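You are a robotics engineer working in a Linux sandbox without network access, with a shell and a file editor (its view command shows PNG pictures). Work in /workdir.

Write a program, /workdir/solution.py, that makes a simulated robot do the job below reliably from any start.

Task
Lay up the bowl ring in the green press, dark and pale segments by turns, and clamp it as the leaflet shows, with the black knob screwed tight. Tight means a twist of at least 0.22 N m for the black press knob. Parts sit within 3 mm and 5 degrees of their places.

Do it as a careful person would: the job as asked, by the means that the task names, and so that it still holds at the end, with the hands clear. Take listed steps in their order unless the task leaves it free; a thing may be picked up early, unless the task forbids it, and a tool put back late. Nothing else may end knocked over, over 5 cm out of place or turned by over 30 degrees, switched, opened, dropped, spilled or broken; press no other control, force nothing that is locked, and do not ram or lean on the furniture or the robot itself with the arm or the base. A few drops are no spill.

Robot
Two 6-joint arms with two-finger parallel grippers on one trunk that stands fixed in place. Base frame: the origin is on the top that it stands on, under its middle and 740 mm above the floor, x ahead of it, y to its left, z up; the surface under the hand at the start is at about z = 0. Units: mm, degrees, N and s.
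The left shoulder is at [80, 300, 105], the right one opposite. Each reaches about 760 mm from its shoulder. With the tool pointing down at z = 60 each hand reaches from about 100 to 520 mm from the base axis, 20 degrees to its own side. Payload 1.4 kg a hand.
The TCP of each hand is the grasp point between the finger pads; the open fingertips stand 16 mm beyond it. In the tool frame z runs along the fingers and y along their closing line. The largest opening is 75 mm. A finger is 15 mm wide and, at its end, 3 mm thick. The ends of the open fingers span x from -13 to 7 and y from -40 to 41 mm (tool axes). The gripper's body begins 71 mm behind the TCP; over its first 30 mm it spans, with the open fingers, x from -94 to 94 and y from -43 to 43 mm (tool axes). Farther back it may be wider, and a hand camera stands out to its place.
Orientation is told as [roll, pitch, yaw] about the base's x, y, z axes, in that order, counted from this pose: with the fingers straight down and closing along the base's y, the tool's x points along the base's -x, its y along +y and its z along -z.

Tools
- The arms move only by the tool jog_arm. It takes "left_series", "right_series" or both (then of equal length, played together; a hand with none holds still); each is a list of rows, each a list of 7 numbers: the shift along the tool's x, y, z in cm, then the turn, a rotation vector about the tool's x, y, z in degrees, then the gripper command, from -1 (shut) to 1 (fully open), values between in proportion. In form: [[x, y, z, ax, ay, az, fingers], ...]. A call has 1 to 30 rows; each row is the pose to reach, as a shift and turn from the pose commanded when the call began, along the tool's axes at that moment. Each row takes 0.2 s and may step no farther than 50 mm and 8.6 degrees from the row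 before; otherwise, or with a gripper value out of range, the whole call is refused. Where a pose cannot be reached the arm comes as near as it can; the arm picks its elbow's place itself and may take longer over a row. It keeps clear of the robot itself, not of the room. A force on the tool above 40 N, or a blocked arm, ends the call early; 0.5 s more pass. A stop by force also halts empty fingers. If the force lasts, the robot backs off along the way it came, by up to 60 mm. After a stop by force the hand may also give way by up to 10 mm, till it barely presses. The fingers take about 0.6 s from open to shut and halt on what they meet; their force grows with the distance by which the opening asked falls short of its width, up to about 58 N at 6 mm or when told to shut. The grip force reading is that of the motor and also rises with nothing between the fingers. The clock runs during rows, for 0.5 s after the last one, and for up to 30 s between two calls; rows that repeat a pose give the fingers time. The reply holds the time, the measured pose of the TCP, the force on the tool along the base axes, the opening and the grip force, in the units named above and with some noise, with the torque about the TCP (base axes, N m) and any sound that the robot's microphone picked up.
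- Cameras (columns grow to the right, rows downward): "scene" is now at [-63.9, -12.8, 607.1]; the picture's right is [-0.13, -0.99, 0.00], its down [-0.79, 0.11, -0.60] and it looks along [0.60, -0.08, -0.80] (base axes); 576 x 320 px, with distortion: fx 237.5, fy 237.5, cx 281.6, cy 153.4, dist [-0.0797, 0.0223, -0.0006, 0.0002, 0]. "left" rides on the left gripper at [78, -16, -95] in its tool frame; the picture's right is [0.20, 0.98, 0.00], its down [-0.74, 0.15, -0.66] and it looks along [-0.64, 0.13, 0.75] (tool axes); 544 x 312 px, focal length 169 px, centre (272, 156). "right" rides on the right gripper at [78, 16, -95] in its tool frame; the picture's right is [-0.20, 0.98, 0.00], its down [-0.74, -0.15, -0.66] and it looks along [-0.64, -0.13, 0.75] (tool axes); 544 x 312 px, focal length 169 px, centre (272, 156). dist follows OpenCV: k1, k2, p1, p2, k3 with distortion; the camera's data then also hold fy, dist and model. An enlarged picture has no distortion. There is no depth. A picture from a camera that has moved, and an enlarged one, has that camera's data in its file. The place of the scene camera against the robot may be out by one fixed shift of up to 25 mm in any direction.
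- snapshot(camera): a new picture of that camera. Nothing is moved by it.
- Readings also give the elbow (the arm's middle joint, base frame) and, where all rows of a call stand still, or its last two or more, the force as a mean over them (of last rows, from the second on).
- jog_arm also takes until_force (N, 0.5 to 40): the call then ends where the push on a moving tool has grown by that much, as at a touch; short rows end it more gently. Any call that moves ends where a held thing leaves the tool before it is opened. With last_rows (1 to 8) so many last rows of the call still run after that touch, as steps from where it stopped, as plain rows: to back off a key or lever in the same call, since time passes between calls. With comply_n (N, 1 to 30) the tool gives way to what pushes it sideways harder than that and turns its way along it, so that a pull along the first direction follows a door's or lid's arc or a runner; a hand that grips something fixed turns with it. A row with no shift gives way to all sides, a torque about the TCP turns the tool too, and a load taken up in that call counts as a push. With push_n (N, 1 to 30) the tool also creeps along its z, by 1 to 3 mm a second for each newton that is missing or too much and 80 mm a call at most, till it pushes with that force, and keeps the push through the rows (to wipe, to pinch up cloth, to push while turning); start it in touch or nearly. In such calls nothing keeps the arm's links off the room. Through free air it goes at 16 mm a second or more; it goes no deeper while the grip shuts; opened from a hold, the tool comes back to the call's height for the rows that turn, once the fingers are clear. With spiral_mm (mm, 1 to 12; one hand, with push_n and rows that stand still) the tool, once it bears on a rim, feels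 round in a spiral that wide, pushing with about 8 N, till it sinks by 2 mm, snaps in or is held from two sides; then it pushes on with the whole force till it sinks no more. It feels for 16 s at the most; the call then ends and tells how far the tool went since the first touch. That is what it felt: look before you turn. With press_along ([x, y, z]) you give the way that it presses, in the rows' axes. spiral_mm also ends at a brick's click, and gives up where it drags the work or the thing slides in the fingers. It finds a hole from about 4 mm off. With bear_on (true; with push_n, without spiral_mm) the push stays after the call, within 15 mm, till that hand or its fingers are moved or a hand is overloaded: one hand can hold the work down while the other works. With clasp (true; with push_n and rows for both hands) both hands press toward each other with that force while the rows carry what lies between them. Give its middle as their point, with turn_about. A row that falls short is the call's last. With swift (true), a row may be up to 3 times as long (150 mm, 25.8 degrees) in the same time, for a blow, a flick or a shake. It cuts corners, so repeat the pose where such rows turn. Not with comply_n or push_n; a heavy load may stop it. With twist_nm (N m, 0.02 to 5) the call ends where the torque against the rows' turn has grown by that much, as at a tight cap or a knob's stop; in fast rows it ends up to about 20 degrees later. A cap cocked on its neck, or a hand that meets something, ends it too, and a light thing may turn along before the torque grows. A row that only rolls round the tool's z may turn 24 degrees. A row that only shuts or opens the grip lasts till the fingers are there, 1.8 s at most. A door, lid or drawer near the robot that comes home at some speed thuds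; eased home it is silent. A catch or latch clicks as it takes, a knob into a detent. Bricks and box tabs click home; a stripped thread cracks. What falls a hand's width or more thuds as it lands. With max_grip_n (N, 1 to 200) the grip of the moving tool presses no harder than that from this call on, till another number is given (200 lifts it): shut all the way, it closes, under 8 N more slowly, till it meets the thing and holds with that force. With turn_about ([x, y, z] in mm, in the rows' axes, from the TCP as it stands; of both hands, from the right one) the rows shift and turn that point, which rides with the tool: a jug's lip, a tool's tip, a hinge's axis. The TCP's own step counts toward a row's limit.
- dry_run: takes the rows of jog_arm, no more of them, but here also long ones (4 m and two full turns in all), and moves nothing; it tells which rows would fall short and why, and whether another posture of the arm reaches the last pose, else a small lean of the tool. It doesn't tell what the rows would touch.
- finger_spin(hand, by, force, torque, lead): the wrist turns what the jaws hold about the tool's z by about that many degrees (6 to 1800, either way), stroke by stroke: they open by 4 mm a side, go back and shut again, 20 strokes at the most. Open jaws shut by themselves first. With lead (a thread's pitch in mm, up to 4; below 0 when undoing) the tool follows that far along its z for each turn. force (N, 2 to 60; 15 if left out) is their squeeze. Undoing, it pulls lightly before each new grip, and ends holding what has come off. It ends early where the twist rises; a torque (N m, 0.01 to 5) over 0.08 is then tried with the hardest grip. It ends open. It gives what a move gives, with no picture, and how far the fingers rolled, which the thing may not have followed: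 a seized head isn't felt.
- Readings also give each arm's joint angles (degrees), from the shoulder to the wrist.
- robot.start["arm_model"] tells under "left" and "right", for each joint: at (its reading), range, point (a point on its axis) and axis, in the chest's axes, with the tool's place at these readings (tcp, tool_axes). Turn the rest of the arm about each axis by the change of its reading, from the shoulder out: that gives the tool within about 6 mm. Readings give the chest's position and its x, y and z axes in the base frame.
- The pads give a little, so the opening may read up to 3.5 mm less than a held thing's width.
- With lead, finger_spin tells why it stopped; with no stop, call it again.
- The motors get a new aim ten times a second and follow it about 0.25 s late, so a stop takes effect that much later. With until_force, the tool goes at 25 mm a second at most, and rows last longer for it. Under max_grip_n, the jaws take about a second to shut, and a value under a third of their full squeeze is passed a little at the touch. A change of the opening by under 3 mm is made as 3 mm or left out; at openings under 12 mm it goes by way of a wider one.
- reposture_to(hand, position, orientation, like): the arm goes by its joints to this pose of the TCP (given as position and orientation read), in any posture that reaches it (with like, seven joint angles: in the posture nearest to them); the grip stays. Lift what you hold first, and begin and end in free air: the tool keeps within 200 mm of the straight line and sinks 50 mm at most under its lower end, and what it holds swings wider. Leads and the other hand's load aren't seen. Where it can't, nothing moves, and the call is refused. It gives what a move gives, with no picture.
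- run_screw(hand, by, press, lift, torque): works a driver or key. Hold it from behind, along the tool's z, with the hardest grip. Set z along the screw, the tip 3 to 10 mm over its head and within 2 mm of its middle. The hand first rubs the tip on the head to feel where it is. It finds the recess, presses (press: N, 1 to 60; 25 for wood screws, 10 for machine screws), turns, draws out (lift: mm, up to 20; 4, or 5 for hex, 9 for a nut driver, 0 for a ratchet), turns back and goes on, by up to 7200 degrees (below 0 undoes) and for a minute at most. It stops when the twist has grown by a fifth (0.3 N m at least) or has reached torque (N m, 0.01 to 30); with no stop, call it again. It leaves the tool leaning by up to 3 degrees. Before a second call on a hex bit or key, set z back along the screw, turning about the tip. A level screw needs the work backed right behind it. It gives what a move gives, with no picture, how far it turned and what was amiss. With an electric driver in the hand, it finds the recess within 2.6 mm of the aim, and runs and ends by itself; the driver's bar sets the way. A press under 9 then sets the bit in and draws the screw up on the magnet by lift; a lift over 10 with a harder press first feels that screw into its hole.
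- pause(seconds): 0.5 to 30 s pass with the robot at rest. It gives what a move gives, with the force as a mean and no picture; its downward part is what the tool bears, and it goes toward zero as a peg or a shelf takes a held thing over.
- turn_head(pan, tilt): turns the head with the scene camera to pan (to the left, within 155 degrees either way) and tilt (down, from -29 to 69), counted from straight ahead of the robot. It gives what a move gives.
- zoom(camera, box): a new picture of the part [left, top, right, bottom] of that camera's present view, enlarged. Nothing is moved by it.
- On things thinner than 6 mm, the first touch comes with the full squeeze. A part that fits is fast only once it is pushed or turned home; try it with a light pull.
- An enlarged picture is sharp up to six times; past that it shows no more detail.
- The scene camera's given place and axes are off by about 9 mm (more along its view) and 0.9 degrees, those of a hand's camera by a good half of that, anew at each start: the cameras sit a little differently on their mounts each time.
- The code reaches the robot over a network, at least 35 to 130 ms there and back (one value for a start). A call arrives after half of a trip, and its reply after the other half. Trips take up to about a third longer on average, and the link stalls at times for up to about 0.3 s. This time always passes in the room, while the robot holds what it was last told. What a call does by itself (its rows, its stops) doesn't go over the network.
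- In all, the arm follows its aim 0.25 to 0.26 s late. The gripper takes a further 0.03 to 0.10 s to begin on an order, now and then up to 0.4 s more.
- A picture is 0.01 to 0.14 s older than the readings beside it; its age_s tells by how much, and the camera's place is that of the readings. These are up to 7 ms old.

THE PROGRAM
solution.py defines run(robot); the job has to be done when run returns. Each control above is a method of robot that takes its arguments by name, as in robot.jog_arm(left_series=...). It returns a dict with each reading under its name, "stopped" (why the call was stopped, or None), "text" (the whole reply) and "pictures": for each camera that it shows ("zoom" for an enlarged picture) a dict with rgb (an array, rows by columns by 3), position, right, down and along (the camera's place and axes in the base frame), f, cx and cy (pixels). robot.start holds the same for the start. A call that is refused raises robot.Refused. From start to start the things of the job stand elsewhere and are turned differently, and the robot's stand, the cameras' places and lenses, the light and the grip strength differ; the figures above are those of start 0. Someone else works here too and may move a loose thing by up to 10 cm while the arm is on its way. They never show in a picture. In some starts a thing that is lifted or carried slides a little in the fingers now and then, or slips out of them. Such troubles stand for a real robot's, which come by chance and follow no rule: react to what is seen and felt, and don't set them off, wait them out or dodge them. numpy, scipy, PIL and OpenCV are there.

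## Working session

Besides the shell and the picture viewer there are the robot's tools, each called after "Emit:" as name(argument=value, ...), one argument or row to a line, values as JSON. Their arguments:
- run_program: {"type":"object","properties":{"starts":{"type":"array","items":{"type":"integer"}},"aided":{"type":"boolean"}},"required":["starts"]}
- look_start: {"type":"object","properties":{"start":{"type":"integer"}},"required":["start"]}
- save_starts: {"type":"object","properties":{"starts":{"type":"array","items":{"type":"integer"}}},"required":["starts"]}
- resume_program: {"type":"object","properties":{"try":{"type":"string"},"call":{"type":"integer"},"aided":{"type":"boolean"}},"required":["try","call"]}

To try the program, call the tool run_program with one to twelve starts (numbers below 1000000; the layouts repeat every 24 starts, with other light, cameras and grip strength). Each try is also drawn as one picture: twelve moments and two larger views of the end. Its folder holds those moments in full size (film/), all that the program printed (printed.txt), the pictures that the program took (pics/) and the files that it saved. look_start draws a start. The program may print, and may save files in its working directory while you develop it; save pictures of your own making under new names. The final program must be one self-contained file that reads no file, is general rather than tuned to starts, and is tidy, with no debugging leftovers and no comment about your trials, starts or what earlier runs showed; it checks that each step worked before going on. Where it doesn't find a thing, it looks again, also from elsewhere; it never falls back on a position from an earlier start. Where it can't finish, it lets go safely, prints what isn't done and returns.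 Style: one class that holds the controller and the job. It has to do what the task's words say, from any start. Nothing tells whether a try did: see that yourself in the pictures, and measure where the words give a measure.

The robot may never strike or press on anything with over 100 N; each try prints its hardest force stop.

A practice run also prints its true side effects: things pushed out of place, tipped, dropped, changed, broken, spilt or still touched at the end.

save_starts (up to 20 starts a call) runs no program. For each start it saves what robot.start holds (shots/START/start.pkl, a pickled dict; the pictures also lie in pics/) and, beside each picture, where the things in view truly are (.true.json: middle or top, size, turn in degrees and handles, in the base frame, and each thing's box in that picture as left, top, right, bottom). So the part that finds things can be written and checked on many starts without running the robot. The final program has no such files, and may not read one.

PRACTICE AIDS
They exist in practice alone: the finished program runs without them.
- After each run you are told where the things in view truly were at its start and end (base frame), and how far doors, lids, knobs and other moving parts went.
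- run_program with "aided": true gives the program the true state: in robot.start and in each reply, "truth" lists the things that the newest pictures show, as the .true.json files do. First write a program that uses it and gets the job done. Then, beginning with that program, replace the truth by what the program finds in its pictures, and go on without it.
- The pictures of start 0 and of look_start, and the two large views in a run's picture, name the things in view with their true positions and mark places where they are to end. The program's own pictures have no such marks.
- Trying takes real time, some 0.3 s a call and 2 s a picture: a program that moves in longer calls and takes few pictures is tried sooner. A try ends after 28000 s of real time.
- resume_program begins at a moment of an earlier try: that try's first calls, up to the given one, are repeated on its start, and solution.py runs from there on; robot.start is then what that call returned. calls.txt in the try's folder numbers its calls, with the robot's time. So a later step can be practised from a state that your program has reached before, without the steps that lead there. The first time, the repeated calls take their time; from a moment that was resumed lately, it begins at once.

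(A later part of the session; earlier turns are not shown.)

```bash
cd /workdir && cat src/10_geo.py src/20_solids.py src/40_grips.py
```

```text
"""Lay up a ten-segment bowl ring in its press and clamp it with plate, collar and knob.

Units are mm, degrees, N and s. A pose is a 4 x 4 matrix. The world frame is the base frame as the
scene camera sees it, levelled on the work board; each arm is calibrated against it on the press.
"""
from contextlib import suppress
from itertools import islice
from types import SimpleNamespace as Record

import cv2
import numpy as np
from numpy.linalg import inv, norm, solve
from scipy.spatial import ConvexHull
from scipy.spatial.transform import Rotation

# ---------------------------------------------------------------------------------- rigid motions

X, Y, Z = np.eye(3)
DOWN = np.diag([-1.0, 1.0, -1.0])  # the tool's axes at roll = pitch = yaw = 0


def pose(axes=np.eye(3), at=(0, 0, 0)):
    axes, at = np.asarray(axes), np.asarray(at)
    T = np.zeros(np.broadcast_shapes(axes.shape[:-2], at.shape[:-1]) + (4, 4))
    T[..., :3, :3], T[..., :3, 3], T[..., 3, 3] = axes, at, 1
    return T


def turn(vector):
    return pose(Rotation.from_rotvec(vector, degrees=True).as_matrix())


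def shift(vector):
    return pose(at=vector)


def turn_vector(T):
    return Rotation.from_matrix(T[..., :3, :3]).as_rotvec(degrees=True)


def moved(T, points):
    return points @ np.swapaxes(T[..., :3, :3], -1, -2) + T[..., None, :3, 3]


def difference(A, B):
    """The shift and the turn, both along the world's axes, that lead from pose B to pose A."""
    return np.concatenate([A[..., :3, 3] - B[..., :3, 3], turn_vector(A @ inv(B))], -1)


def nudged(T, step):
    """Pose T after a shift and a turn about its own origin, as `difference` gives them."""
    return pose(turn(step[..., 3:])[..., :3, :3] @ T[..., :3, :3], T[..., :3, 3] + step[..., :3])


def tilt(direction):
    """The angle between a direction and the vertical."""
    return np.degrees(np.arccos(np.clip(direction[..., 2], -1, 1)))


def unit(vector):
    return vector / (norm(vector, axis=-1, keepdims=True) + 1e-12)


def ramp(value, zero, one):
    return np.clip((value - zero) / (one - zero), 0, 1)


# --------------------------------------------------------------------------------- arm kinematics

SHOULDER = {'left': np.array([60, 300, 105.1]), 'right': np.array([60, -300, 105.1])}
UPPER_ARM, FOREARM, WRIST_LINK, FOREARM_BEND = 264.0, 252.25, 74.0, np.radians(13.76)
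WRIST = np.array([-44, 0, -166.3])  # where the last two axes meet, in the tool frame
JOINT_RANGE = np.array([[-88, 88], [-60, 110], [34, 170], [-86, 86.5], [10, 170], [-116, 116]])
MAST_RADIUS, SHOULDER_RADIUS = 60.0, 70.0  # how far a hand keeps from the head's mast and the other shoulder


def mirrored(side, joints):
    """The left arm's joint angles are counted here as on the right arm; this converts either way."""
    return joints * [-1, 1, 1, 1, -1, -1] + [0, 0, 0, 0, 180, 0] if side == 'left' else joints


def forward(side, joints):
    """The tool's pose at the given joint angles."""
    a, b, c, d, e, f = np.radians(np.moveaxis(joints, -1, 0))[..., None]
    out, across = np.cos(a) * X + np.sin(a) * Y, np.cos(a) * Y - np.sin(a) * X
    upper, fore, link = (np.sin(t) * out + np.cos(t) * Z for t in (b, b + c - FOREARM_BEND, b + c + d))
    z = np.cos(e) * across + np.sin(e) * link
    x = np.cross(across, link)
    x = np.cos(f) * x + np.sin(f) * np.cross(z, x)
    axes = np.stack([x, np.cross(z, x), z], -1)
    wrist = SHOULDER[side] + 20 * out + UPPER_ARM * upper + FOREARM * fore + WRIST_LINK * link
    return pose(axes, wrist - axes @ WRIST)


def inverse(side, T):
    """The joint angles that give a pose of the tool, whether or not they lie within their ranges."""
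    def dot(u, v):
        return (u * v).sum(-1, keepdims=True)

    x, z = T[..., :3, 0], T[..., :3, 2]
    wrist = T[..., :3, 3] + T[..., :3, :3] @ WRIST - SHOULDER[side]
    a = np.arctan2(wrist[..., 1:2], wrist[..., :1])
    out, across = np.cos(a) * X + np.sin(a) * Y, np.cos(a) * Y - np.sin(a) * X
    pitch = np.arctan2(dot(z, out), z[..., 2:]) % (2 * np.pi)
    link = np.sin(pitch) * out + np.cos(pitch) * Z
    x0 = np.cross(across, link)
    reach, height = dot(wrist - WRIST_LINK * link, out) - 20, (wrist - WRIST_LINK * link)[..., 2:]
    cosine = (reach ** 2 + height ** 2 - UPPER_ARM ** 2 - FOREARM ** 2) / (2 * UPPER_ARM * FOREARM)
    c = np.arccos(np.clip(cosine, -1, 1))
    b = np.arctan2(reach, height) - np.arctan2(FOREARM * np.sin(c), UPPER_ARM + FOREARM * cosine)
    c = c + FOREARM_BEND
    e = np.arccos(np.clip(dot(z, across), -1, 1))
    f = np.arctan2(dot(x, np.cross(z, x0)), dot(x, x0))
    return np.degrees(np.concatenate([a, b, c, pitch - b - c, e, f], -1))


def folded(swing):
    """The joint angles that hold the hand high and near, at an angle of the first joint."""
    return np.array([swing, -12, 78, 80, 90, 0])


def fold_room(joints):
    """How much further the elbow can fold before the hand meets the arm."""
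    return 149 + 6 * ramp(abs(joints[..., 5]), 40, 85) - joints[..., 2] - 0.3 * joints[..., 3]


def leeway(joints):
    """How far the joint nearest to the end of its range is from it; negative if out of reach."""
    return np.minimum(np.minimum(joints - JOINT_RANGE[:, 0], JOINT_RANGE[:, 1] - joints).min(-1), fold_room(joints))


def in_range(joints, beyond=0.0):
    """The nearest joint angles that lie no more than so far beyond their ranges."""
    joints = np.clip(joints, JOINT_RANGE[:, 0] - beyond, JOINT_RANGE[:, 1] + beyond)
    joints[..., 2] += np.minimum(fold_room(joints) + beyond, 0)
    return joints


def jacobian(function, at, step=0.01):
    """How the pose(s) that a function returns change with each of its parameters."""
    here = function(at)
    return np.stack([difference(function(at + d), here) / step for d in np.eye(at.shape[-1]) * step], -1)


# ------------------------------------------------------------------------------------ the things

BOARD_SIZE, BOARD_TOP = np.array([340, 700]), 14.0
PRESS_RADIUS, PRESS_FLOOR, RIM_HEIGHT, STEP_HEIGHT = 92.0, 27.5, 5.0, 3.0
STUD_RADIUS, THREAD_TOP, STUD_TOP, THREAD_PITCH = 4.0, 91.5, 100.0, 1.25
RING_RADIUS = 64.0  # from the stud to the middle of a seated segment
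HOLE_RADIUS, HUB_RADIUS = 4.2, 17.0


def polygon(radius, count, phase=0.0):
    angles = np.radians(phase + np.arange(count) * 360 / count)
    return radius * np.c_[np.cos(angles), np.sin(angles)]


def prism(outline, bottom, top):
    return np.vstack([np.c_[outline, np.full(len(outline), z)] for z in (bottom, top)])


def cylinder(radius, bottom, top, chamfer=0.0, count=24):
    rings = [prism(polygon(radius, count), bottom + chamfer, top - chamfer)]
    return np.vstack(rings + [prism(polygon(radius - chamfer, count), bottom, top)] * bool(chamfer))


def make_solid(pieces, gap, holes=(), keep=None):
    """A solid made of convex pieces, with points along its edges and the faces that meet there.

    `holes` are (height, way it faces) of the mouths of its bore; `keep` selects among the edges.
    """
    hulls, edges = [], []
    for number, corners in enumerate(pieces):
        hull = ConvexHull(corners)
        hulls.append(np.unique(hull.equations.round(5), axis=0))
        normals = hull.equations[:, :3]
        for face, k in np.ndindex(hull.neighbors.shape):
            other = hull.neighbors[face, k]
            if other > face and normals[face] @ normals[other] < 0.9999:
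                a, b = corners[np.delete(hull.simplices[face], k)]
                count = max(1, round(norm(b - a) / gap))
                edges += [[*(a + (b - a) * (i + 0.5) / count), *unit(b - a), *normals[face], *normals[other], number]
                          for i in range(count)]
    for height, way in holes:
        edges += [[*(HOLE_RADIUS * out), height, -out[1], out[0], 0, 0, 0, way, 0, 0, way, -1]
                  for out in polygon(1, 32)]
    points, along, face_a, face_b, piece = np.split(np.array(edges), [3, 6, 9, 12], axis=1)
    piece = piece[:, 0]
    use = np.ones(len(points), bool) if keep is None else keep(points, along)
    for number, planes in enumerate(hulls):
        use &= (piece == number) | (piece < 0) | (outside(planes, points - 0.4 * unit(face_a + face_b)) > -0.1)
    sharp = ((face_a * face_b).sum(1) < 0.9) | (piece < 0)
    return Record(pieces=pieces, hulls=hulls, points=points[use], along=along[use], face_a=face_a[use],
                  face_b=face_b[use], piece=piece[use], sharp=sharp[use], radius=norm(points, axis=1).max())


def outside(planes, points):
    """How far points lie outside a convex piece (a lower bound; negative inside)."""
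    return (points @ planes[:, :3].T + planes[:, 3]).max(-1)


def make_press(contents=()):
    """The press, with the convex pieces that lie in it. Only its edges round the stud are used."""
    def decagon(apothem):
        return polygon(apothem / np.cos(np.radians(18)), 10, 18)

    def distinct(points, along):
        radius = norm(points[:, :2], axis=1)
        round_the_stud = abs((unit(points[:, :2]) * along[:, :2]).sum(1)) < 0.5
        return (radius < 10) | round_the_stud & (abs(along[:, 2]) < 0.5) & (points[:, 2] > BOARD_TOP + 1)

    inner, outer = decagon(75.7), decagon(83.0)
    rim = [prism([inner[i - 1], inner[i], outer[i], outer[i - 1]], PRESS_FLOOR, PRESS_FLOOR + RIM_HEIGHT)
           for i in range(10)]
    return make_solid([cylinder(PRESS_RADIUS, BOARD_TOP, PRESS_FLOOR, count=40),
                       prism(decagon(52.3), PRESS_FLOOR, PRESS_FLOOR + STEP_HEIGHT),
                       cylinder(STUD_RADIUS, PRESS_FLOOR + STEP_HEIGHT, THREAD_TOP),
                       cylinder(STUD_RADIUS - 1, THREAD_TOP, STUD_TOP), *rim, *contents], 4, keep=distinct)


def leanings(tilts, count):
    """Level, and each of the tilts toward so many sides."""
    return [np.eye(4)] + [turn(angle * np.r_[way, 0]) for angle in tilts for way in polygon(1, count)]


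def spins(span, step):
    return [turn(angle * Z) for angle in np.arange(0, span, step)]


BOARD = make_solid([prism(BOARD_SIZE / 2 * [[1, 1], [-1, 1], [-1, -1], [1, -1]], 0, BOARD_TOP)], 8,
                   keep=lambda points, along: points[:, 2] > BOARD_TOP - 0.1)
PRESS = make_press()
PRESS_BASE = make_solid(PRESS.pieces[:1], 4)

# A segment's x points out of the ring and its y along it. `rests` are the ways a part can lie on
# a level top, `guesses` the attitudes that a picture is searched for.
SEGMENT = make_solid([prism([[10.9, -24], [10.9, 24], [-10.9, 16.95], [-10.9, -16.95]], -10.9, 10.9)], 2)
SEGMENT.rests = [np.eye(4), turn(90 * Y), turn(-90 * Y), turn(90 * X) @ turn(-18 * Z)]
SEGMENT.guesses = np.array([lean @ spin @ rest for lean in leanings([27], 6) for rest in SEGMENT.rests[:3]
                            for spin in spins(360 if rest[2, 2] > 0.5 else 180, 15)]
                           + [spin @ SEGMENT.rests[3] for spin in spins(360, 15)])
COLLAR = make_solid([cylinder(13, -5, 5, 0.7)], 2, holes=[(5, 1), (-5, -1)])
COLLAR.guesses = np.array(leanings([22, 45, 67, 90], 16))
KNOB = make_solid([cylinder(16.5, -3, 11, 1.2), cylinder(11, -11, -3, 0.5)]
                  + [cylinder(6.5, -3, 11, 1.5, 18) + np.r_[at, 0] for at in polygon(15.5, 6)], 3,
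                  holes=[(11, 1), (-11, -1)])
KNOB.guesses = np.array([lean @ spin for lean in leanings([20], 8) + [turn(180 * X)] for spin in spins(60, 15)]
                        + [heading @ turn(angle * X) @ spin for angle in (38, 55, 72, 90, 115)
                           for heading in spins(360, 15) for spin in spins(60, 30)])
PLATE = make_solid([cylinder(78, -12, -4), cylinder(HUB_RADIUS, -4, 12, 0.8, 32)], 3, holes=[(12, 1)])
PLATE.guesses = np.eye(4)[None]
SOLIDS = {'dark': SEGMENT, 'pale': SEGMENT, 'plate': PLATE, 'collar': COLLAR, 'knob': KNOB}
OPAQUE = SOLIDS | {'plate': make_solid(PLATE.pieces[1:], 3)}  # what of each part hides other things
NAMES = {'dark': 'dark segment', 'pale': 'pale segment', 'plate': 'clear plate', 'collar': 'brass collar',
         'knob': 'black knob'}

# A finger in the tool frame, with its pad at y = 0: (z, x from, x to, thickness) from the tip back.
FINGER_SECTIONS = np.array([[16, -5.5, 6.5, 2], [-20, -37, 6.5, 6], [-37, -58, 7, 12], [-48, -94, 7.5, 18],
                            [-66, -95, 8, 23]])
FINGER = make_solid([np.array([[x, y, z] for z, x0, x1, thick in FINGER_SECTIONS[i:i + 2]
                               for x in (x0, x1) for y in (0, thick)]) for i in range(4)], 4)


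def finger_poses(opening):
    """The two fingers in the tool frame; the second is the mirror image of the first."""
    return [mirror @ shift(opening / 2 * Y) for mirror in (np.eye(4), np.diag([1.0, -1, 1, 1]))]


# ------------------------------------------------------------------------------------------ grips

TIP = 16.0  # from the TCP to the fingertips
GRIPPER = prism([[-99, -48], [15, -48], [15, 48], [-99, 48]], -200, -68)
CAMERA = prism([[15, -130], [15, -112], [84, -90], [103, -108], [86, -128]], 0, 36)[:, [0, 2, 1]]  # with its stalk
BODY = {side: make_solid([GRIPPER, CAMERA * [1, way, 1]], 14) for side, way in (('left', -1), ('right', 1))}


def pinches(kind, T):
    """The lines along which a part can be pinched, in its own frame.

    Each is (direction, a point on it, width, the spots of the pad on which that point may lie as
    (x, depth behind the fingertip) with the best first, whether the part can go to its place so).
    """
    if SOLIDS[kind] is SEGMENT:
        ends = [(Y, 4 * X, 48.4, [(-1, 2), (-1, -1)], False)] if T[2, 0] > 0.7 else []  # else it slips out
        return [(X, 0 * X, 22, [(-4, 0), (-4, -2.5)], True), (Z, 0 * X, 22, [(-4, 1), (-4, -2), (-4, -4)], False)] + ends
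    if kind == 'knob':
        return ([(np.r_[way, 0], 4 * Z, 39.9, [(-4, 12), (-4, 9), (-4, 6)], True) for way in polygon(1, 6, 30)[:3]]
                + [(np.r_[way, 0], 4 * Z, 44, [(-2, 9), (-2, 6)], False) for way in polygon(1, 6)[:3]])
    level = unit(np.cross(T[2, :3], Z) + 1e-6 * X)
    diameters = [turn(angle * Z)[:3, :3] @ level for angle in range(0, 180, 15)]
    if kind == 'plate':
        return [(way, 4 * Z, 2 * HUB_RADIUS, [(-1, 5), (-1, 2), (-1, 0)], True) for way in diameters]
    if abs(T[2, 2]) > 0.8:
        return [(way, 0 * X, 26, [(0, 3), (0, 1), (0, -1)], True) for way in diameters]
    return ([(way, 0 * X, 26, [(-1, 6), (-1, 3), (3, 5)], False) for way in diameters]
            + [(Z, 0 * X, 10, [(-2, 3), (-2, 0), (-2, -3), (-2, -6)], False)])


def grips(kind, T):
    """Arrays of ways to take a part at pose T: `tool` as the fingers shut, `held` the part's pose in
    the tool once they have turned it square to the pads, `width`, `final` and `cost`."""
    found = []
    pitch, roll = (a.ravel() for a in np.meshgrid(np.arange(-49, 36, 3.5), [0, -10, 10, -20, 20, -30, 30]))
    for direction, point, width, spots, final in pinches(kind, T):
        across = T[:3, :3] @ direction
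        if abs(across[2]) > 0.72:
            continue
        down = unit(across[2] * across - Z)
        askew = 0 if kind == 'plate' else 20 if width > 10 else 30  # how far the pads may turn the part
        use = np.flatnonzero(abs(roll) <= askew)
        for y in (across, -across):
            square = pose(np.c_[np.cross(y, down), y, down], moved(T, point[None])[0]) @ turn(pitch[:, None] * Y)
            for rank, (x, depth) in enumerate(spots):
                back = shift([-x, 0, depth - TIP])
                tool = square @ turn(roll[:, None] * X) @ back
                cost = (tilt(-tool[:, :3, 2]) / 30) ** 2 + (roll / max(8, askew - 14)) ** 2 + 0.3 * rank
                found += [(tool[use], inv(square[use] @ back) @ T, np.full(len(use), width),
                           np.full(len(use), final), cost[use])]
    return Record(**dict(zip(('tool', 'held', 'width', 'final', 'cost'), map(np.concatenate, zip(*found)))))


def resting_attitudes(kind, T):
    """The attitudes in which a part may be set down: (attitude, cost, the lean from which it
    still falls into it). The one in which it goes to its place is free of cost."""
    if SOLIDS[kind] is SEGMENT:
        return [(np.eye(4), 0, 27), (turn(180 * X), 0, 27), (turn(90 * Y), 20, 25), (turn(-90 * Y), 20, 25)]
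    if kind == 'collar':
        return [(np.eye(4), 0, 48), (turn(180 * X), 0, 48)]
    if kind == 'knob':
        return [(np.eye(4), 0, 24)] + [(turn(90 * X) @ spin, 20, 20) for spin in spins(360, 60)]
    return [(np.eye(4), 0, 0)]


def lowest(solid, T):
    return min(moved(T, piece)[..., 2].min() for piece in solid.pieces)


def distance_to(things, points):
    """The least distance from some points to any of the (solid, pose), up to 40 mm."""
    least = 40.0
    for solid, T in things:
        near = points[norm(points - T[:3, 3], axis=1) < solid.radius + least]
        if len(near):
            local = moved(inv(T), near)
            least = min(least, *(outside(planes, local).min() for planes in solid.hulls))
    return least
```

```bash
cd /workdir && cat src/30_vision.py
```

```text
# --------------------------------------------------------------------------------------- pictures

GAMMA = 2.2


def chroma(rgb):
    """Per pixel: the log ratios of red to green and of green to blue."""
    level = np.log(cv2.GaussianBlur(rgb.astype(np.float32), (0, 0), 0.9) + 6)
    return level[..., :2] - level[..., 1:]


def white_point(rgb, where=True):
    """The chroma of the grey table, which has to fill most of the picture or of the given part of it."""
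    samples = chroma(rgb)[(rgb.mean(2) > 80) & (rgb.max(2) < 245) & where]
    white = np.median(samples, 0)
    for width in (0.08, 0.05, 0.03, 0.03):
        near = samples[abs(samples - white).max(1) < width]
        white = np.median(near, 0) if len(near) else white
    return white


def camera_pose(picture):
    axes = np.c_[picture['right'], picture['down'], picture['along']]
    return pose(Rotation.from_matrix(axes).as_matrix(), picture['position'])


def make_view(picture, T, white):
    """A picture taken from pose T. `blockers` are the (solid, pose) known to stand in its way."""
    rgb = picture['rgb'].astype(np.float32)
    red, yellow = np.moveaxis(chroma(rgb) - white, -1, 0).astype(np.float32)
    tone = np.log(rgb + 15)
    return Record(T=T, f=picture['f'], centre=np.array([picture['cx'], picture['cy']]) - 0.5, rgb=rgb,
                  size=np.array(rgb.shape[1::-1]), red=red, yellow=yellow, blockers=[], colours={},
                  grey=cv2.GaussianBlur(rgb.mean(2), (0, 0), 0.9), free=np.ones(rgb.shape[:2], np.uint8),
                  light=np.exp(GAMMA * tone), tone=tone - cv2.GaussianBlur(tone, (0, 0), 6))  # without soft shadows


def colour_map(view, kind):
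    """How much each pixel has the colour of that kind of thing, from 0 to 1."""
    if kind not in view.colours:
        view.colours[kind] = colour_rule(view, kind)
    return view.colours[kind]


def colour_rule(view, kind):
    red, yellow = view.red, view.yellow
    warmth, gold = yellow + red, yellow - red
    if kind == 'dark':
        return ramp(warmth, 0.1, 0.25) * ramp(warmth, 1.1, 0.9) * ramp(gold, 0.01, -0.03)
    if kind == 'pale':
        return ramp(warmth, 0.05, 0.1) * ramp(gold, 0, 0.025) * ramp(gold, 0.17, 0.13) * ramp(yellow, 0.33, 0.27)
    if kind == 'collar':
        return ramp(gold, 0.13, 0.2) * ramp(yellow, 0.12, 0.22) * ramp(warmth, 0.05, 0.2)
    if kind == 'knob':
        neutral = ramp(abs(warmth), 0.3, 0.18) * ramp(abs(gold), 0.2, 0.1)
        width = int(20 * view.f * max(-view.T[2, 2], 0.4) / view.T[2, 3]) | 1
        black = neutral * ramp(view.grey, 100, 55)  # a sheen may grey its top, but not its rim and bore
        return np.minimum(cv2.morphologyEx(black, cv2.MORPH_CLOSE, np.ones((width, width))), neutral * ramp(view.grey, 150, 120))
    if kind == 'press':
        return ramp(gold, 0.15, 0.3) * ramp(red, -0.05, -0.15)
    if kind == 'board':
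        return ramp(warmth, -0.08, -0.2) * ramp(gold, 0.2, 0.12)
    return ramp(warmth, -0.28, -0.16) * ramp(warmth, 0.08, 0.03) * ramp(gold, 0.15, 0.1)  # it greys the board's blue


def project(view, points):
    seen = moved(inv(view.T), points)
    return seen[..., :2] / np.maximum(seen[..., 2:], 1) * view.f + view.centre


def point_at(view, pixels, height):
    """The points at a given height that show at the given pixels."""
    rays = (pixels - view.centre) / view.f @ view.T[:3, :2].T + view.T[:3, 2]
    return view.T[:3, 3] + rays * (height - view.T[2, 3]) / np.minimum(rays[..., 2:], -0.02)


def sample(image, pixels):
    pixels = pixels.astype(np.float32)
    return cv2.remap(image, pixels[..., 0], pixels[..., 1], cv2.INTER_LINEAR, borderMode=cv2.BORDER_REPLICATE)


def from_above(view, image, middle, size, cell, height):
    """An image as a map of the level plane at a given height, and the point that each cell shows."""
    x, y = (np.arange(-half, half + 1, cell) for half in np.broadcast_to(size, 2) / 2)
    points = np.stack(np.broadcast_arrays(middle[0] + x[:, None], middle[1] + y, height), -1)
    pixels = project(view, points)
    return sample(image.astype(np.float32), pixels) * ((pixels >= 0) & (pixels < view.size)).all(-1), points


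def fill(image, outlines):
    for corners in outlines:
        cv2.fillConvexPoly(image, cv2.convexHull((corners * 8).astype(np.int32)), 1, shift=3)
    return image


def silhouette(view, things):
    """The pixels that the (solid, pose) cover."""
    return fill(np.zeros(view.size[::-1], np.uint8),
                [project(view, moved(T, corners)) for solid, T in things for corners in solid.pieces])


def hidden(planes, eye, points, swell):
    """Whether a convex piece, grown by `swell`, lies between the eye and each point."""
    start = planes[:, :3] @ eye + planes[:, 3] - swell
    slope = (points - eye) @ planes[:, :3].T
    cross = -start / np.where(slope == 0, 1e-9, slope)
    return np.where(slope < 0, cross, 0).max(1) < np.where(slope < 0, 1, cross).min(1).clip(None, 1)


def visible_edges(view, solid, T):
    """The edge points of a solid that show: their indices, and which of them lie on its outline."""
    eye = moved(inv(T), view.T[None, :3, 3])[0]
    front_a = (solid.face_a * (eye - solid.points)).sum(1) > 0
    front_b = (solid.face_b * (eye - solid.points)).sum(1) > 0
    pixels = project(view, moved(T, solid.points))
    index = np.flatnonzero(((front_a ^ front_b) | front_a & front_b & solid.sharp)
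                           & ((pixels > 3) & (pixels < view.size - 4)).all(1))
    for number, planes in enumerate(solid.hulls):
        index = index[~hidden(planes, eye, solid.points[index], -0.2) | (solid.piece[index] == number)]
    for other, place in view.blockers:
        local = inv(place)
        for planes in other.hulls:
            points = moved(local @ T, solid.points[index])
            index = index[~hidden(planes, moved(local, view.T[None, :3, 3])[0], points, 1.0 if other is FINGER else -0.3)]
    return index, (front_a ^ front_b)[index]


def edge_evidence(view, solid, T, offsets, colour):
    """Look across each visible edge point, at the offsets in pixels, for a matching edge.

    With a colour map it is the outline of that colour that counts, else any sharp change of tone.
    Returns the strength at each offset and how each point moves with the pose.
    """
    index, outline = visible_edges(view, solid, T)
    if colour is not None:
        index = index[outline]
    if len(index) < 8:
        return None
    points = moved(T, solid.points[index])
    pixels = project(view, points)
    along = unit(project(view, points + 0.01 * solid.along[index] @ T[:3, :3].T) - pixels)
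    across = along[:, ::-1] * [1, -1]
    seen = moved(inv(view.T), points)
    gain = (np.c_[across, -(across * seen[:, :2]).sum(1) / seen[:, 2]] * view.f / seen[:, 2:]) @ view.T[:3, :3].T
    outward = np.sign((gain * ((solid.face_a + solid.face_b)[index] @ T[:3, :3].T)).sum(1, keepdims=True) + 1e-9)
    across, gain = across * outward, gain * outward
    line = pixels[:, None] + offsets[:, None] * across[:, None]
    image = colour if colour is not None else view.tone if offsets[-1] > 2.9 else view.light
    profile = sum(sample(image, line + s * along[:, None]) for s in (-1.2, 0, 1.2)) / 3
    if image is view.light:  # blur leaves an edge in its place only in linear light
        profile /= GAMMA * profile.mean(1, keepdims=True)
    slope = np.gradient(profile, offsets, axis=1)
    if colour is None:
        strength = np.clip(norm(slope, axis=2) - 0.015, 0, None) ** 2
        strength /= strength.max(1, keepdims=True) + 0.05 ** 2
    else:
        strength = np.clip(-slope * 3, 0, None)
    return strength, np.c_[gain, np.radians(np.cross(points - T[:3, 3], gain))]


def fit_pose(views, solid, guess, spread, searches, colour=None, axes=np.eye(3), start=None):
    """Move a solid from a guessed pose till its edges lie on those in one picture or several.

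    `spread` is the uncertainty of the guess (shift and turn along `axes`), `searches` how many
    pixels each round looks to either side. The result has the pose, its information matrix, the
    count of visible edge points and the share of them that was found.
    """
    frame = np.kron(np.eye(2), axes)
    prior = frame @ np.diag(1.0 / np.square(spread)) @ frame.T
    fit = Record(T=guess if start is None else start, information=prior, support=0.0, count=0)
    for search in searches:
        step = max(0.5, search / 16)
        offsets = np.arange(-search, search + 0.1, step)
        evidence = list(filter(None, (edge_evidence(view, solid, fit.T, offsets, colour) for view in np.atleast_1d(views))))
        if not evidence:
            return Record(T=fit.T, information=prior, support=0.0, count=0)
        strength, J = map(np.vstack, zip(*evidence))
        pull, change = prior @ difference(guess, fit.T), np.zeros(6)
        for width in np.geomspace(search / 2, max(0.8, step * 1.2), 7):
            vote = strength * np.exp(-0.5 * ((offsets - (J @ change)[:, None]) / width) ** 2) * step
            total = vote.sum(1)
            weighted = J.T * total / (total + 0.35) / max(width, 1) ** 2
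            fit.information = weighted @ J + prior
            change = solve(fit.information, weighted @ (vote @ offsets / (total + 1e-9)) + pull)
        fit.T, fit.count, fit.support = nudged(fit.T, change), len(total), np.minimum(total / 0.9, 1).mean()
    return fit


def fit_held(view, kind, tool, held):
    """Fit a part in the fingers. The pads hold it square and centred, but it may have slid or swung between them."""
    solid, guess, axes = SOLIDS[kind], tool @ held, tool[:3, :3]
    mm, spread, fits = view.f / norm(guess[:3, 3] - view.T[:3, 3]), [5, 1.2, 5, 0.8, 10, 0.8], []
    for x, z, pitch in [(0, 0, 0), (5, 0, 0), (-5, 0, 0), (0, 5, 0), (0, -4, 0), (0, 0, 14), (0, 0, -14)]:
        start = nudged(guess, np.r_[axes @ [x, 0, z], pitch * axes[:, 1]])
        if solid is SEGMENT and not x:
            start = fit_pose(view, solid, guess, spread, [6 * mm, 2 * mm], colour_map(view, kind), axes, start).T
        searches = [search * mm for search in ((1, 0.7) if solid is SEGMENT and not x else (4, 2, 0.8))]
        fits.append(fit_pose(view, solid, guess, spread, searches + [2.5, 2.5], None, axes, start))
        if fits[-1].support > 0.85:
            break
    return max(fits, key=lambda fit: fit.support)


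def overlap(view, solid, T, colour):
    """How well a solid covers a patch of its colour: 1 at best, less for gaps in it or spill round it."""
    inside = silhouette(view, [(solid, T)])
    width = int(3 * view.f / norm(T[:3, 3] - view.T[:3, 3])) + 1
    halo = (cv2.dilate(inside, np.ones((2 * width + 1,) * 2, np.uint8)) - inside) * view.free
    inside = inside * view.free
    return (colour * inside).sum() / (inside.sum() + 2 * (colour * halo).sum() + 1)


def match_guesses(view, solid, near, colour):
    """A solid's guessed attitudes, each at its best place near a point, in order of how well they match.

    The picture is turned into a 64-cell window that faces the point. Each attitude is drawn in 40
    cells, as its area and as its edges in four directions, and slid over that window.
    """
    eye, cell = view.T[:3, 3], solid.radius / 17
    along = unit(near - eye)
    right = unit(np.cross(view.T[:3, 1], along))
    window = Record(T=pose(np.c_[right, np.cross(along, right), along], eye), f=norm(near - eye) / cell,
                    centre=np.array([19.5, 19.5]), size=np.array([99, 99]), blockers=[])
    grid = (np.stack(np.meshgrid(np.arange(192), np.arange(192)), -1) - 95.5) * cell / 3
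    pixels = project(view, near + grid @ window.T[:3, :2].T)
    known = sample(view.free, pixels) * ((pixels >= 0) & (pixels < view.size)).all(-1)
    down, across = np.gradient(cv2.GaussianBlur(sample(view.tone, pixels), (0, 0), 0.8), axis=(0, 1))
    slopes = np.stack([norm(x * down - y * across, axis=2) for x, y in polygon(1, 8)[:4]], -1)
    edges = ramp(slopes.max(2), 0.025, 0.07)[..., None] * (slopes / (slopes.max(2, keepdims=True) + 1e-6)) ** 8
    edges = np.minimum(2.2 * cv2.GaussianBlur(edges * known[..., None], (0, 0), 2.5), 1)
    patch = np.dstack([edges, (2 * sample(colour, pixels) - 1) * known]).reshape(64, 3, 64, 3, 5).mean((1, 3))
    shifts = np.lib.stride_tricks.sliding_window_view(patch.astype(np.float32), (40, 40, 5)).reshape(625, -1)
    poses = shift(near) @ solid.guesses
    drawn = np.zeros((len(poses), 40, 40, 5), np.float32)
    for T, drawing in zip(poses, drawn):
        index = visible_edges(window, solid, T)[0]
        column, row = np.round(project(window, moved(T, solid.points[index]))).astype(int).clip(0, 39).T
        x, y = (solid.along[index] @ T[:3, :3].T @ window.T[:3, :2]).T
        drawing[row, column, np.round(np.arctan2(y, x) * 4 / np.pi).astype(int) % 4] = 1
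        drawing /= drawing.sum()
        drawing[..., 4] = fill(np.zeros((40, 40), np.uint8), [project(window, moved(T, piece)) for piece in solid.pieces])
    drawn[..., 4] *= 0.6 / drawn[..., 4].sum((1, 2)).mean()
    scores = drawn.reshape(len(poses), -1) @ shifts.T
    rows, columns = np.divmod(scores.argmax(1), 25)
    poses[:, :3, 3] += (np.c_[columns, rows] - 12) * cell @ window.T[:3, :2].T
    return poses[np.argsort(-scores.max(1))]


GOOD_MERIT = {'dark': 1.7, 'pale': 1.65, 'plate': 1.45, 'collar': 1.55, 'knob': 1.45}


def is_level(T):
    return abs(T[..., 2, :3]).max(-1) > 0.999


def refit(view, kind, guess, lean=None):
    """Fit a part that lies within a few mm of a guess; its `merit` is about 2 at best."""
    solid, colour = SOLIDS[kind], colour_map(view, kind)
    mm = view.f / norm(guess[:3, 3] - view.T[:3, 3])
    lean = lean or (0.7 if is_level(guess) else 12)
    spread = [8, 8, 5, lean, lean, 12]
    start = fit_pose(view, solid, guess, spread, [max(3, 4 * mm)], colour if solid is SEGMENT else None).T
    fit = fit_pose(view, solid, guess, spread, [max(3, 2.5 * mm), max(2.5, 1.2 * mm), 2.5], start=start)
    fit.overlap = overlap(view, solid, fit.T, colour)
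    fit.merit = 0.7 * fit.overlap + 1.3 * fit.support + 0.06 * is_level(fit.T)
    return fit


def best_pose(view, kind, near):
    """The pose that best explains a part seen near a point."""
    poses = match_guesses(view, SOLIDS[kind], near, colour_map(view, kind))
    level = dict.fromkeys([np.flatnonzero(poses[:, 2, 2] > 0.999)[0], *np.flatnonzero(is_level(poses))[:3]])
    fits = [refit(view, kind, poses[i]) for i in level] + [refit(view, kind, T, 12) for T in poses[:7]]
    return max(fits, key=lambda fit: fit.merit)
```

```bash
cd /workdir && sed -n 1,290p src/50_class.py
```

```text
# ---------------------------------------------------------------------------------------- the job

FRICTION = np.array([0.4, 1.0, 0.95, 0.8, 0.85, 0.65])  # by how much each joint trails its aim, at 300 mm reach
SAG = np.array([0, 0.2, 0.12, 0, 0, 0])
PLATE_SAG = np.array([0, 0.12, 0.12, 1, 1, 1])  # for each mm that a degree of the joint lowers the plate
# A flick of the aim by more than so many times the friction moves a resting joint by a share of the excess.
FLICK_THRESHOLD, FLICK_SHARE = np.array([3, 1.85, 1.8, 1.5, 1.45, 1.8]), np.array([0.6, 0.6, 0.55, 0.35, 0.35, 0.35])
SHOULDER_JOINT = np.eye(6)[1]
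AIM_BEYOND = 1.4  # how far past the end of its range a joint may be aimed
TIGHTENING = 0.58  # N m as read: the 0.22 asked for, the wrist's friction and a margin
# Uncertainty of an arm's model: joint zeros, the camera on its mount, the base in the world, sag.
MODEL_SPREAD = np.array([2.5] * 6 + [3] * 3 + [0.5] * 3 + [20] * 2 + [0.5] * 2)


class BowlRingJob:
    """The controller of both arms and the job. A step that has to start afresh raises
    InterruptedError; one that cannot be done raises RuntimeError."""

    def __init__(self, robot):
        self.robot = robot
        self.lenses = robot.start['pictures']
        self.white = {name: white_point(picture['rgb']) for name, picture in self.lenses.items()}
        self.arms = [self._new_arm(side) for side in SHOULDER]
        self.main = self.board = self.press = self.head = None
        self.loose = []  # parts that lie about: kind, T, seen (by a hand camera)
        self.placed = []  # parts in the press: kind, T
        self.plate_rest = None  # where the plate lay at first, on its two strips
        self.transfers = 0  # how often a part was rearranged since the last one was placed
        self.tried = []  # the grips tried since then
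        self.ring_checked = True  # whether the segments in the press were seen to sit well

    def _new_arm(self, side):
        reading = self.robot.start
        tool = self._read_pose(side, reading)
        arm = Record(side=side, mount=inv(tool) @ camera_pose(self.lenses[side]), model=np.zeros(len(MODEL_SPREAD)),
                     sightings=[], fix=np.eye(4), grip=75.0, load=None, in_step=False, parked=False,
                     stiction=np.zeros((2, 6)))
        self._read(arm, reading)
        arm.aim = arm.joints
        return arm

    # ------------------------------------------------------------------------- where an arm is

    @staticmethod
    def _read_pose(side, reading):
        attitude = Rotation.from_euler('xyz', reading[side + '_orientation'], degrees=True)
        return pose(attitude.as_matrix() @ DOWN, reading[side + '_position'])

    def _read(self, arm, reading):
        """Take the joint angles from a reply, sharpened by the finer reading of the tool's position."""
        joints = mirrored(arm.side, np.delete(reading[arm.side + '_joint angles'], 2))
        J = jacobian(lambda q: forward(arm.side, q), joints)
        miss = difference(self._read_pose(arm.side, reading), forward(arm.side, joints))
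        arm.joints = joints + solve(J.T @ J + np.eye(6), J.T @ miss)
        arm.opening, arm.elbow = reading[arm.side + '_opening'], np.array(reading[arm.side + '_elbow'])
        arm.twist = reading[arm.side + '_wrist_torque'][2]

    @staticmethod
    def _joint_errors(joints, model):
        """How far the true joint angles are from the read ones: their zeros, and sag under the arm's weight."""
        upper, fore = np.sin(np.radians(np.cumsum(joints[..., 1:3], -1))).T
        return model[:6] + np.multiply.outer(model[14] * (upper.T + 0.6 * fore.T), np.eye(6)[1]) \
            + np.multiply.outer(model[15] * fore.T, np.eye(6)[2])

    def _model_tool(self, arm, joints, model):
        return shift([*model[12:14], 0]) @ forward(arm.side, joints + self._joint_errors(joints, model))

    def _model_camera(self, arm, joints, model):
        return self._model_tool(arm, joints, model) @ nudged(arm.mount, model[6:12])

    def _tool(self, arm, joints=None):
        """The tool's pose in the world."""
        return arm.fix @ self._model_tool(arm, arm.joints if joints is None else joints, arm.model)

    def _joints_for(self, arm, T):
        true = inverse(arm.side, inv(arm.fix @ shift([*arm.model[12:14], 0])) @ T)
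        return true - self._joint_errors(true - arm.model[:6], arm.model)

    def _learn(self, arm, camera, covariance):
        """Add a sighting of where the hand's camera truly is, and fit the arm's model to all of them."""
        J = jacobian(lambda q: self._model_camera(arm, q, arm.model), arm.joints)
        weight = inv(covariance + 0.15 ** 2 * J @ J.T)  # each joint has some play
        arm.sightings.append((arm.joints, camera, weight))
        joints, cameras, weights = map(np.array, zip(*arm.sightings))
        for _ in range(3):
            J = jacobian(lambda model: self._model_camera(arm, joints, model), arm.model)
            miss = difference(cameras, self._model_camera(arm, joints, arm.model))[..., None]
            trust = 1 / (1 + miss.mT @ weights @ miss / 20 * (len(joints) > 3))
            weighted = trust * J.mT @ weights
            arm.model = arm.model + solve((weighted @ J).sum(0) + np.diag(MODEL_SPREAD ** -2),
                                          (weighted @ miss).sum(0)[:, 0] - arm.model / MODEL_SPREAD ** 2)
        arm.fix = camera @ inv(self._model_camera(arm, arm.joints, arm.model))

    # ----------------------------------------------------------------------------------- moving

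    def _command(self, control, **arguments):
        """Call a control that moves an arm. After a stop, the commanded poses of both arms are in doubt."""
        reply = control(**arguments)
        for arm in self.arms:
            self._read(arm, reply)
        if reply['stopped'] or 'out of reach' in reply['text']:
            for arm in self.arms:
                arm.aim, arm.in_step = arm.joints, False
            raise InterruptedError(f'a move {reply["stopped"] or "fell short"}')

    def _send(self, arm, aims):
        """Aim the joints at these angles, one row each."""
        arm.parked = False
        for first in range(0, len(aims), 30):
            chunk = in_range(aims[first:first + 30], AIM_BEYOND)
            steps = inv(forward(arm.side, arm.aim)) @ forward(arm.side, chunk)
            rows = np.c_[steps[:, :3, 3] / 10, turn_vector(steps), np.full(len(chunk), arm.grip / 37.5 - 1)]
            self._command(self.robot.jog_arm, **{arm.side + '_series': rows.tolist()})
            arm.aim = chunk[-1]

    @staticmethod
    def _row_lengths(arm, aims):
        """The steps from aim to aim, as shares of the longest that a row may make."""
        poses = forward(arm.side, in_range(aims, AIM_BEYOND))
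        steps = difference(poses[1:], poses[:-1])
        return np.maximum(norm(steps[:, :3], axis=1) / 46, norm(steps[:, 3:], axis=1) / 8.25)

    def _steer(self, arm, aims, hold=0):
        """Aim the joints at these angles in turn, with rows put in between where a step is too long."""
        rows = [arm.aim]
        if arm.load and arm.load.kind == 'plate':  # the other parts weigh next to nothing
            aims = aims + PLATE_SAG * jacobian(lambda q: forward(arm.side, q) @ arm.load.held, np.array(aims))[:, 2]
        for aim in aims:
            between = np.array([rows[-1], aim])
            while self._row_lengths(arm, between).max() > 1:
                between = np.linspace(rows[-1], aim, len(between) + 1)
            rows += list(between[1:])
        self._send(arm, rows[1:] + rows[-1:] * hold)

    @staticmethod
    def _friction(arm, joints):
        """The shoulder's friction grows with the load on it."""
        reach = norm(forward(arm.side, joints)[:2, 3] - SHOULDER[arm.side][:2])
        return FRICTION + SHOULDER_JOINT * (reach / 300 - 1)

    def _follow(self, arm, path, hold=0):
        """Lead the joints through these angles, aiming ahead of each by its friction."""
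        aims, reached, way = [], arm.joints, np.zeros(6)
        for joints in path:
            moves = abs(joints - reached) > 0.25
            way, reached = np.where(moves, np.sign(joints - reached), way), np.where(moves, joints, reached)
            aims.append(reached + self._friction(arm, reached) * way - SAG)
        self._steer(arm, aims, hold)

    def _get_in_step(self, arm):
        """Set an arm's commanded pose anew, where it stands, if that is in doubt."""
        for _ in range(3):
            if not arm.in_step:
                aim = in_range(arm.joints, -1)
                T = forward(arm.side, aim)
                attitude = Rotation.from_matrix(T[:3, :3] @ DOWN).as_euler('xyz', degrees=True)
                with suppress(self.robot.Refused, InterruptedError):
                    self._command(self.robot.reposture_to, hand=arm.side, position=T[:3, 3].tolist(),
                                  orientation=attitude.tolist(), like=np.insert(mirrored(arm.side, aim), 2, 0).tolist())
                    arm.aim, arm.in_step = aim, True

    def _settle(self, arm, goal, point, tolerance, tries=6):
        """Bring a point of the tool to where a pose of the tool has it, within (level, height, yaw).

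        Friction leaves the joints a few tenths of a degree off; short flicks of the aim take that up.
        """
        weight = 1 / np.array([tolerance[0], tolerance[0], tolerance[1], 1.5, 1.5, tolerance[2]]) ** 2
        for _ in range(tries):
            before, error = arm.joints, difference(goal @ point, self._tool(arm) @ point)
            if (np.array([norm(error[:2]), abs(error[2]), abs(error[5])]) < tolerance).all() and norm(error[3:5]) < 1.8:
                return True
            J = jacobian(lambda q: self._tool(arm, q) @ point, before)
            step = solve(J.T * weight @ J + 0.05 * np.eye(6), J.T * weight @ error)
            if abs(step).max() > 1.6:
                self._follow(arm, [before + step], hold=1)
                continue
            if abs(step[[0, 2]]).max() < 0.7:  # the wrist moves more finely than the base and the elbow
                step = solve(J.T * weight @ J + np.diag([1e4, 4, 1e4, 0.3, 0.3, 0.3]), J.T * weight @ error)
            ways = (step > 0).astype(int), np.arange(6)
            threshold = FLICK_THRESHOLD * self._friction(arm, before) + arm.stiction[ways]
            flick = np.where(abs(step) > 0.05, np.sign(step) * threshold + step / FLICK_SHARE - SAG, 0)
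            flick /= max(1, 1.05 * self._row_lengths(arm, [before, before + flick])[0])
            self._steer(arm, [before, before + flick, before])
            lack = (step - (arm.joints - before)) * np.sign(step) * (abs(step) > 0.1)
            arm.stiction[ways] += 0.5 * (lack > 0.75 * abs(step)) - 0.3 * (lack < -0.15 - 0.5 * abs(step))
            arm.stiction = arm.stiction.clip(-0.6, 2.5)
        return False

    def _raised(self, arm, T, height, back=0):
        """The joint angles for a pose drawn back along the fingers and lifted. Where the wrist cannot
        keep the tool's attitude up there, the shoulder makes up the rest."""
        step = height * Z - back * T[:3, 2]
        for share in (1, 0.5, 0.25, 0):
            joints = self._joints_for(arm, shift(share * step) @ T)
            if leeway(joints) > 0:
                break
        joints = in_range(joints)
        reached = self._tool(arm, joints)
        return joints + self._dip(arm, reached, reached[2, 3] - T[2, 3] - step[2])

    @staticmethod
    def _dip(arm, T, depth):
        """The change of the joints that lowers the tool from a pose by the shoulder alone."""
        return np.degrees(depth / (norm(T[:2, 3] - SHOULDER[arm.side][:2]) - 20)) * SHOULDER_JOINT

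    def _glide(self, arm, goal, hold=0):
        """Move the tool in a straight line."""
        here = self._tool(arm)
        step = difference(goal, here)
        count = int(max(norm(step[:3]) / 10, norm(step[3:]) / 6)) + 1
        ends = arm.joints, self._raised(arm, shift(-20 * Z) @ goal, 20)
        share = np.arange(1, count + 1)[:, None] / count
        path = self._joints_for(arm, nudged(here, share * step))
        self._follow(arm, np.where(leeway(path)[:, None] > -0.5, path, ends[0] + share * (ends[1] - ends[0])), hold)

    def _set_grip(self, arm, opening, rows=3):
        arm.grip = float(np.clip(opening, 0, 75))
        self._steer(arm, [arm.joints], hold=rows - 1)

    def _obstacles(self):
        return [(BOARD, self.board), (PRESS, self.press)] + [(SOLIDS[p.kind], p.T) for p in self.loose + self.placed]

    def _room(self, arm, tool, opening, load=None, ignore=None):
        """How far the gripper at a pose, with a (solid, pose in the tool) as its load, is from all else."""
        hand = [(FINGER, tool @ finger) for finger in finger_poses(opening)] + [(BODY[arm.side], tool)]
        hand += [(load[0], tool @ load[1])] if load else []
        points = np.vstack([moved(T, solid.points[::1 + len(solid.points) // 350]) for solid, T in hand])
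        things = [thing for thing in self._obstacles() if ignore is None or thing[1] is not ignore.T]
        stud = self.press[:3, 3] + np.outer([STUD_TOP - 4, STUD_TOP - 20], Z)
        return min(points[:, 2].min(), distance_to(things, points), distance_to(hand, stud) - STUD_RADIUS,
                   self._room_behind(points), norm(points[:, :2], axis=1).min() - MAST_RADIUS,
                   norm(points[:, :2] - SHOULDER[arm.side][:2] * [1, -1], axis=1).min() - SHOULDER_RADIUS)

    def _room_behind(self, points):
        """The leaflet and other people's things stand behind the board; no part of the hand goes there."""
        local = moved(inv(self.board), points)
        return (BOARD_SIZE[0] / 2 + 42 + 0.2 * local[:, 2] - local[:, 0]).min()

    def _travel(self, arm, goal, hold=0):
        """Go to these joint angles through free air, the shoulder lifting the hand over what is in the way."""
        for other in self.arms:
            if other is not arm:
                self._park(other)
        self._get_in_step(arm)
        if arm.parked:
            self._steer(arm, [folded(np.clip(goal[0], -45, 45))])
        arm.stiction[:] = 0
        load = arm.load and (SOLIDS[arm.load.kind], arm.load.held)

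        def room(joints):
            return self._room(arm, self._tool(arm, joints), max(arm.opening, arm.grip), load)

        ends = self._tool(arm, np.linspace(arm.joints, goal, 9))
        steps = difference(ends[1:], ends[:-1])
        count = int(np.maximum(norm(steps[:, :3], axis=1) / 40, norm(steps[:, 3:], axis=1) / 7.5).sum()) + 1
        share = np.linspace(0, 1, count + 1)
        wanted = np.minimum(22, min(room(arm.joints), room(goal)) - 1 + 5 * np.minimum(share, 1 - share) * count)
        for tuck in (0, 8, 16):
            path = arm.joints + np.outer(share, goal - arm.joints) + tuck * np.outer(np.sin(np.pi * share), [0, -1, 1.2, 0, 0, 0])
            corners = moved(self._tool(arm, path), np.vstack([GRIPPER, [0, 0, TIP]]))
            if count < 3 or self._room_behind(corners[1:-1].reshape(-1, 3)) > min(10, wanted[0]):
                break
        lift = np.zeros(count + 1)
        for i in range(1, count):
            while lift[i] < 30 and room(path[i] - lift[i] * SHOULDER_JOINT) < wanted[i]:
                lift[i] += 2
        lift = (lift - 3 * np.maximum(abs(np.arange(count + 1)[:, None] - np.arange(count + 1)) - 1, 0)).max(1)
        path = list(path - np.outer(lift, SHOULDER_JOINT)) + [goal] * bool(lift[-1])
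        self._follow(arm, path[0 if lift[0] else 1:], hold)

    def _park(self, arm):
        """Raise and fold the arm, then swing it out of the way of the other and of the scene camera."""
        if not arm.parked:
            self._get_in_step(arm)
            up = arm.joints + self._dip(arm, self._tool(arm), min(0, self._tool(arm)[2, 3] - 200)).clip(-40, 0)
            arm.grip = arm.grip if arm.load else 75.0
            self._steer(arm, [up, folded(np.clip(up[0], -45, 45)), folded(60 if arm.side == 'left' else -60)])
            arm.parked = True

    # ---------------------------------------------------------------------------------- looking

    def _zoom(self, camera, T, points):
        """An enlarged picture that holds these points, from a camera at pose T."""
        lens = self.lenses[camera]
        size = np.array(lens['rgb'].shape[1::-1])
        flat = project(Record(T=T, f=1, centre=0), points).clip(-2, 2)
        square = np.minimum((flat ** 2).sum(1, keepdims=True), 1.5)
        k1, k2 = lens.get('dist', (0, 0))[:2]
        pixels = (flat * (1 + k1 * square + k2 * square ** 2) * lens['f'] + [lens['cx'], lens['cy']]).clip(0, size)
        half = size / 2 * np.clip((np.ptp(pixels, axis=0) / size).max(), 1 / 6, 0.98)
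```

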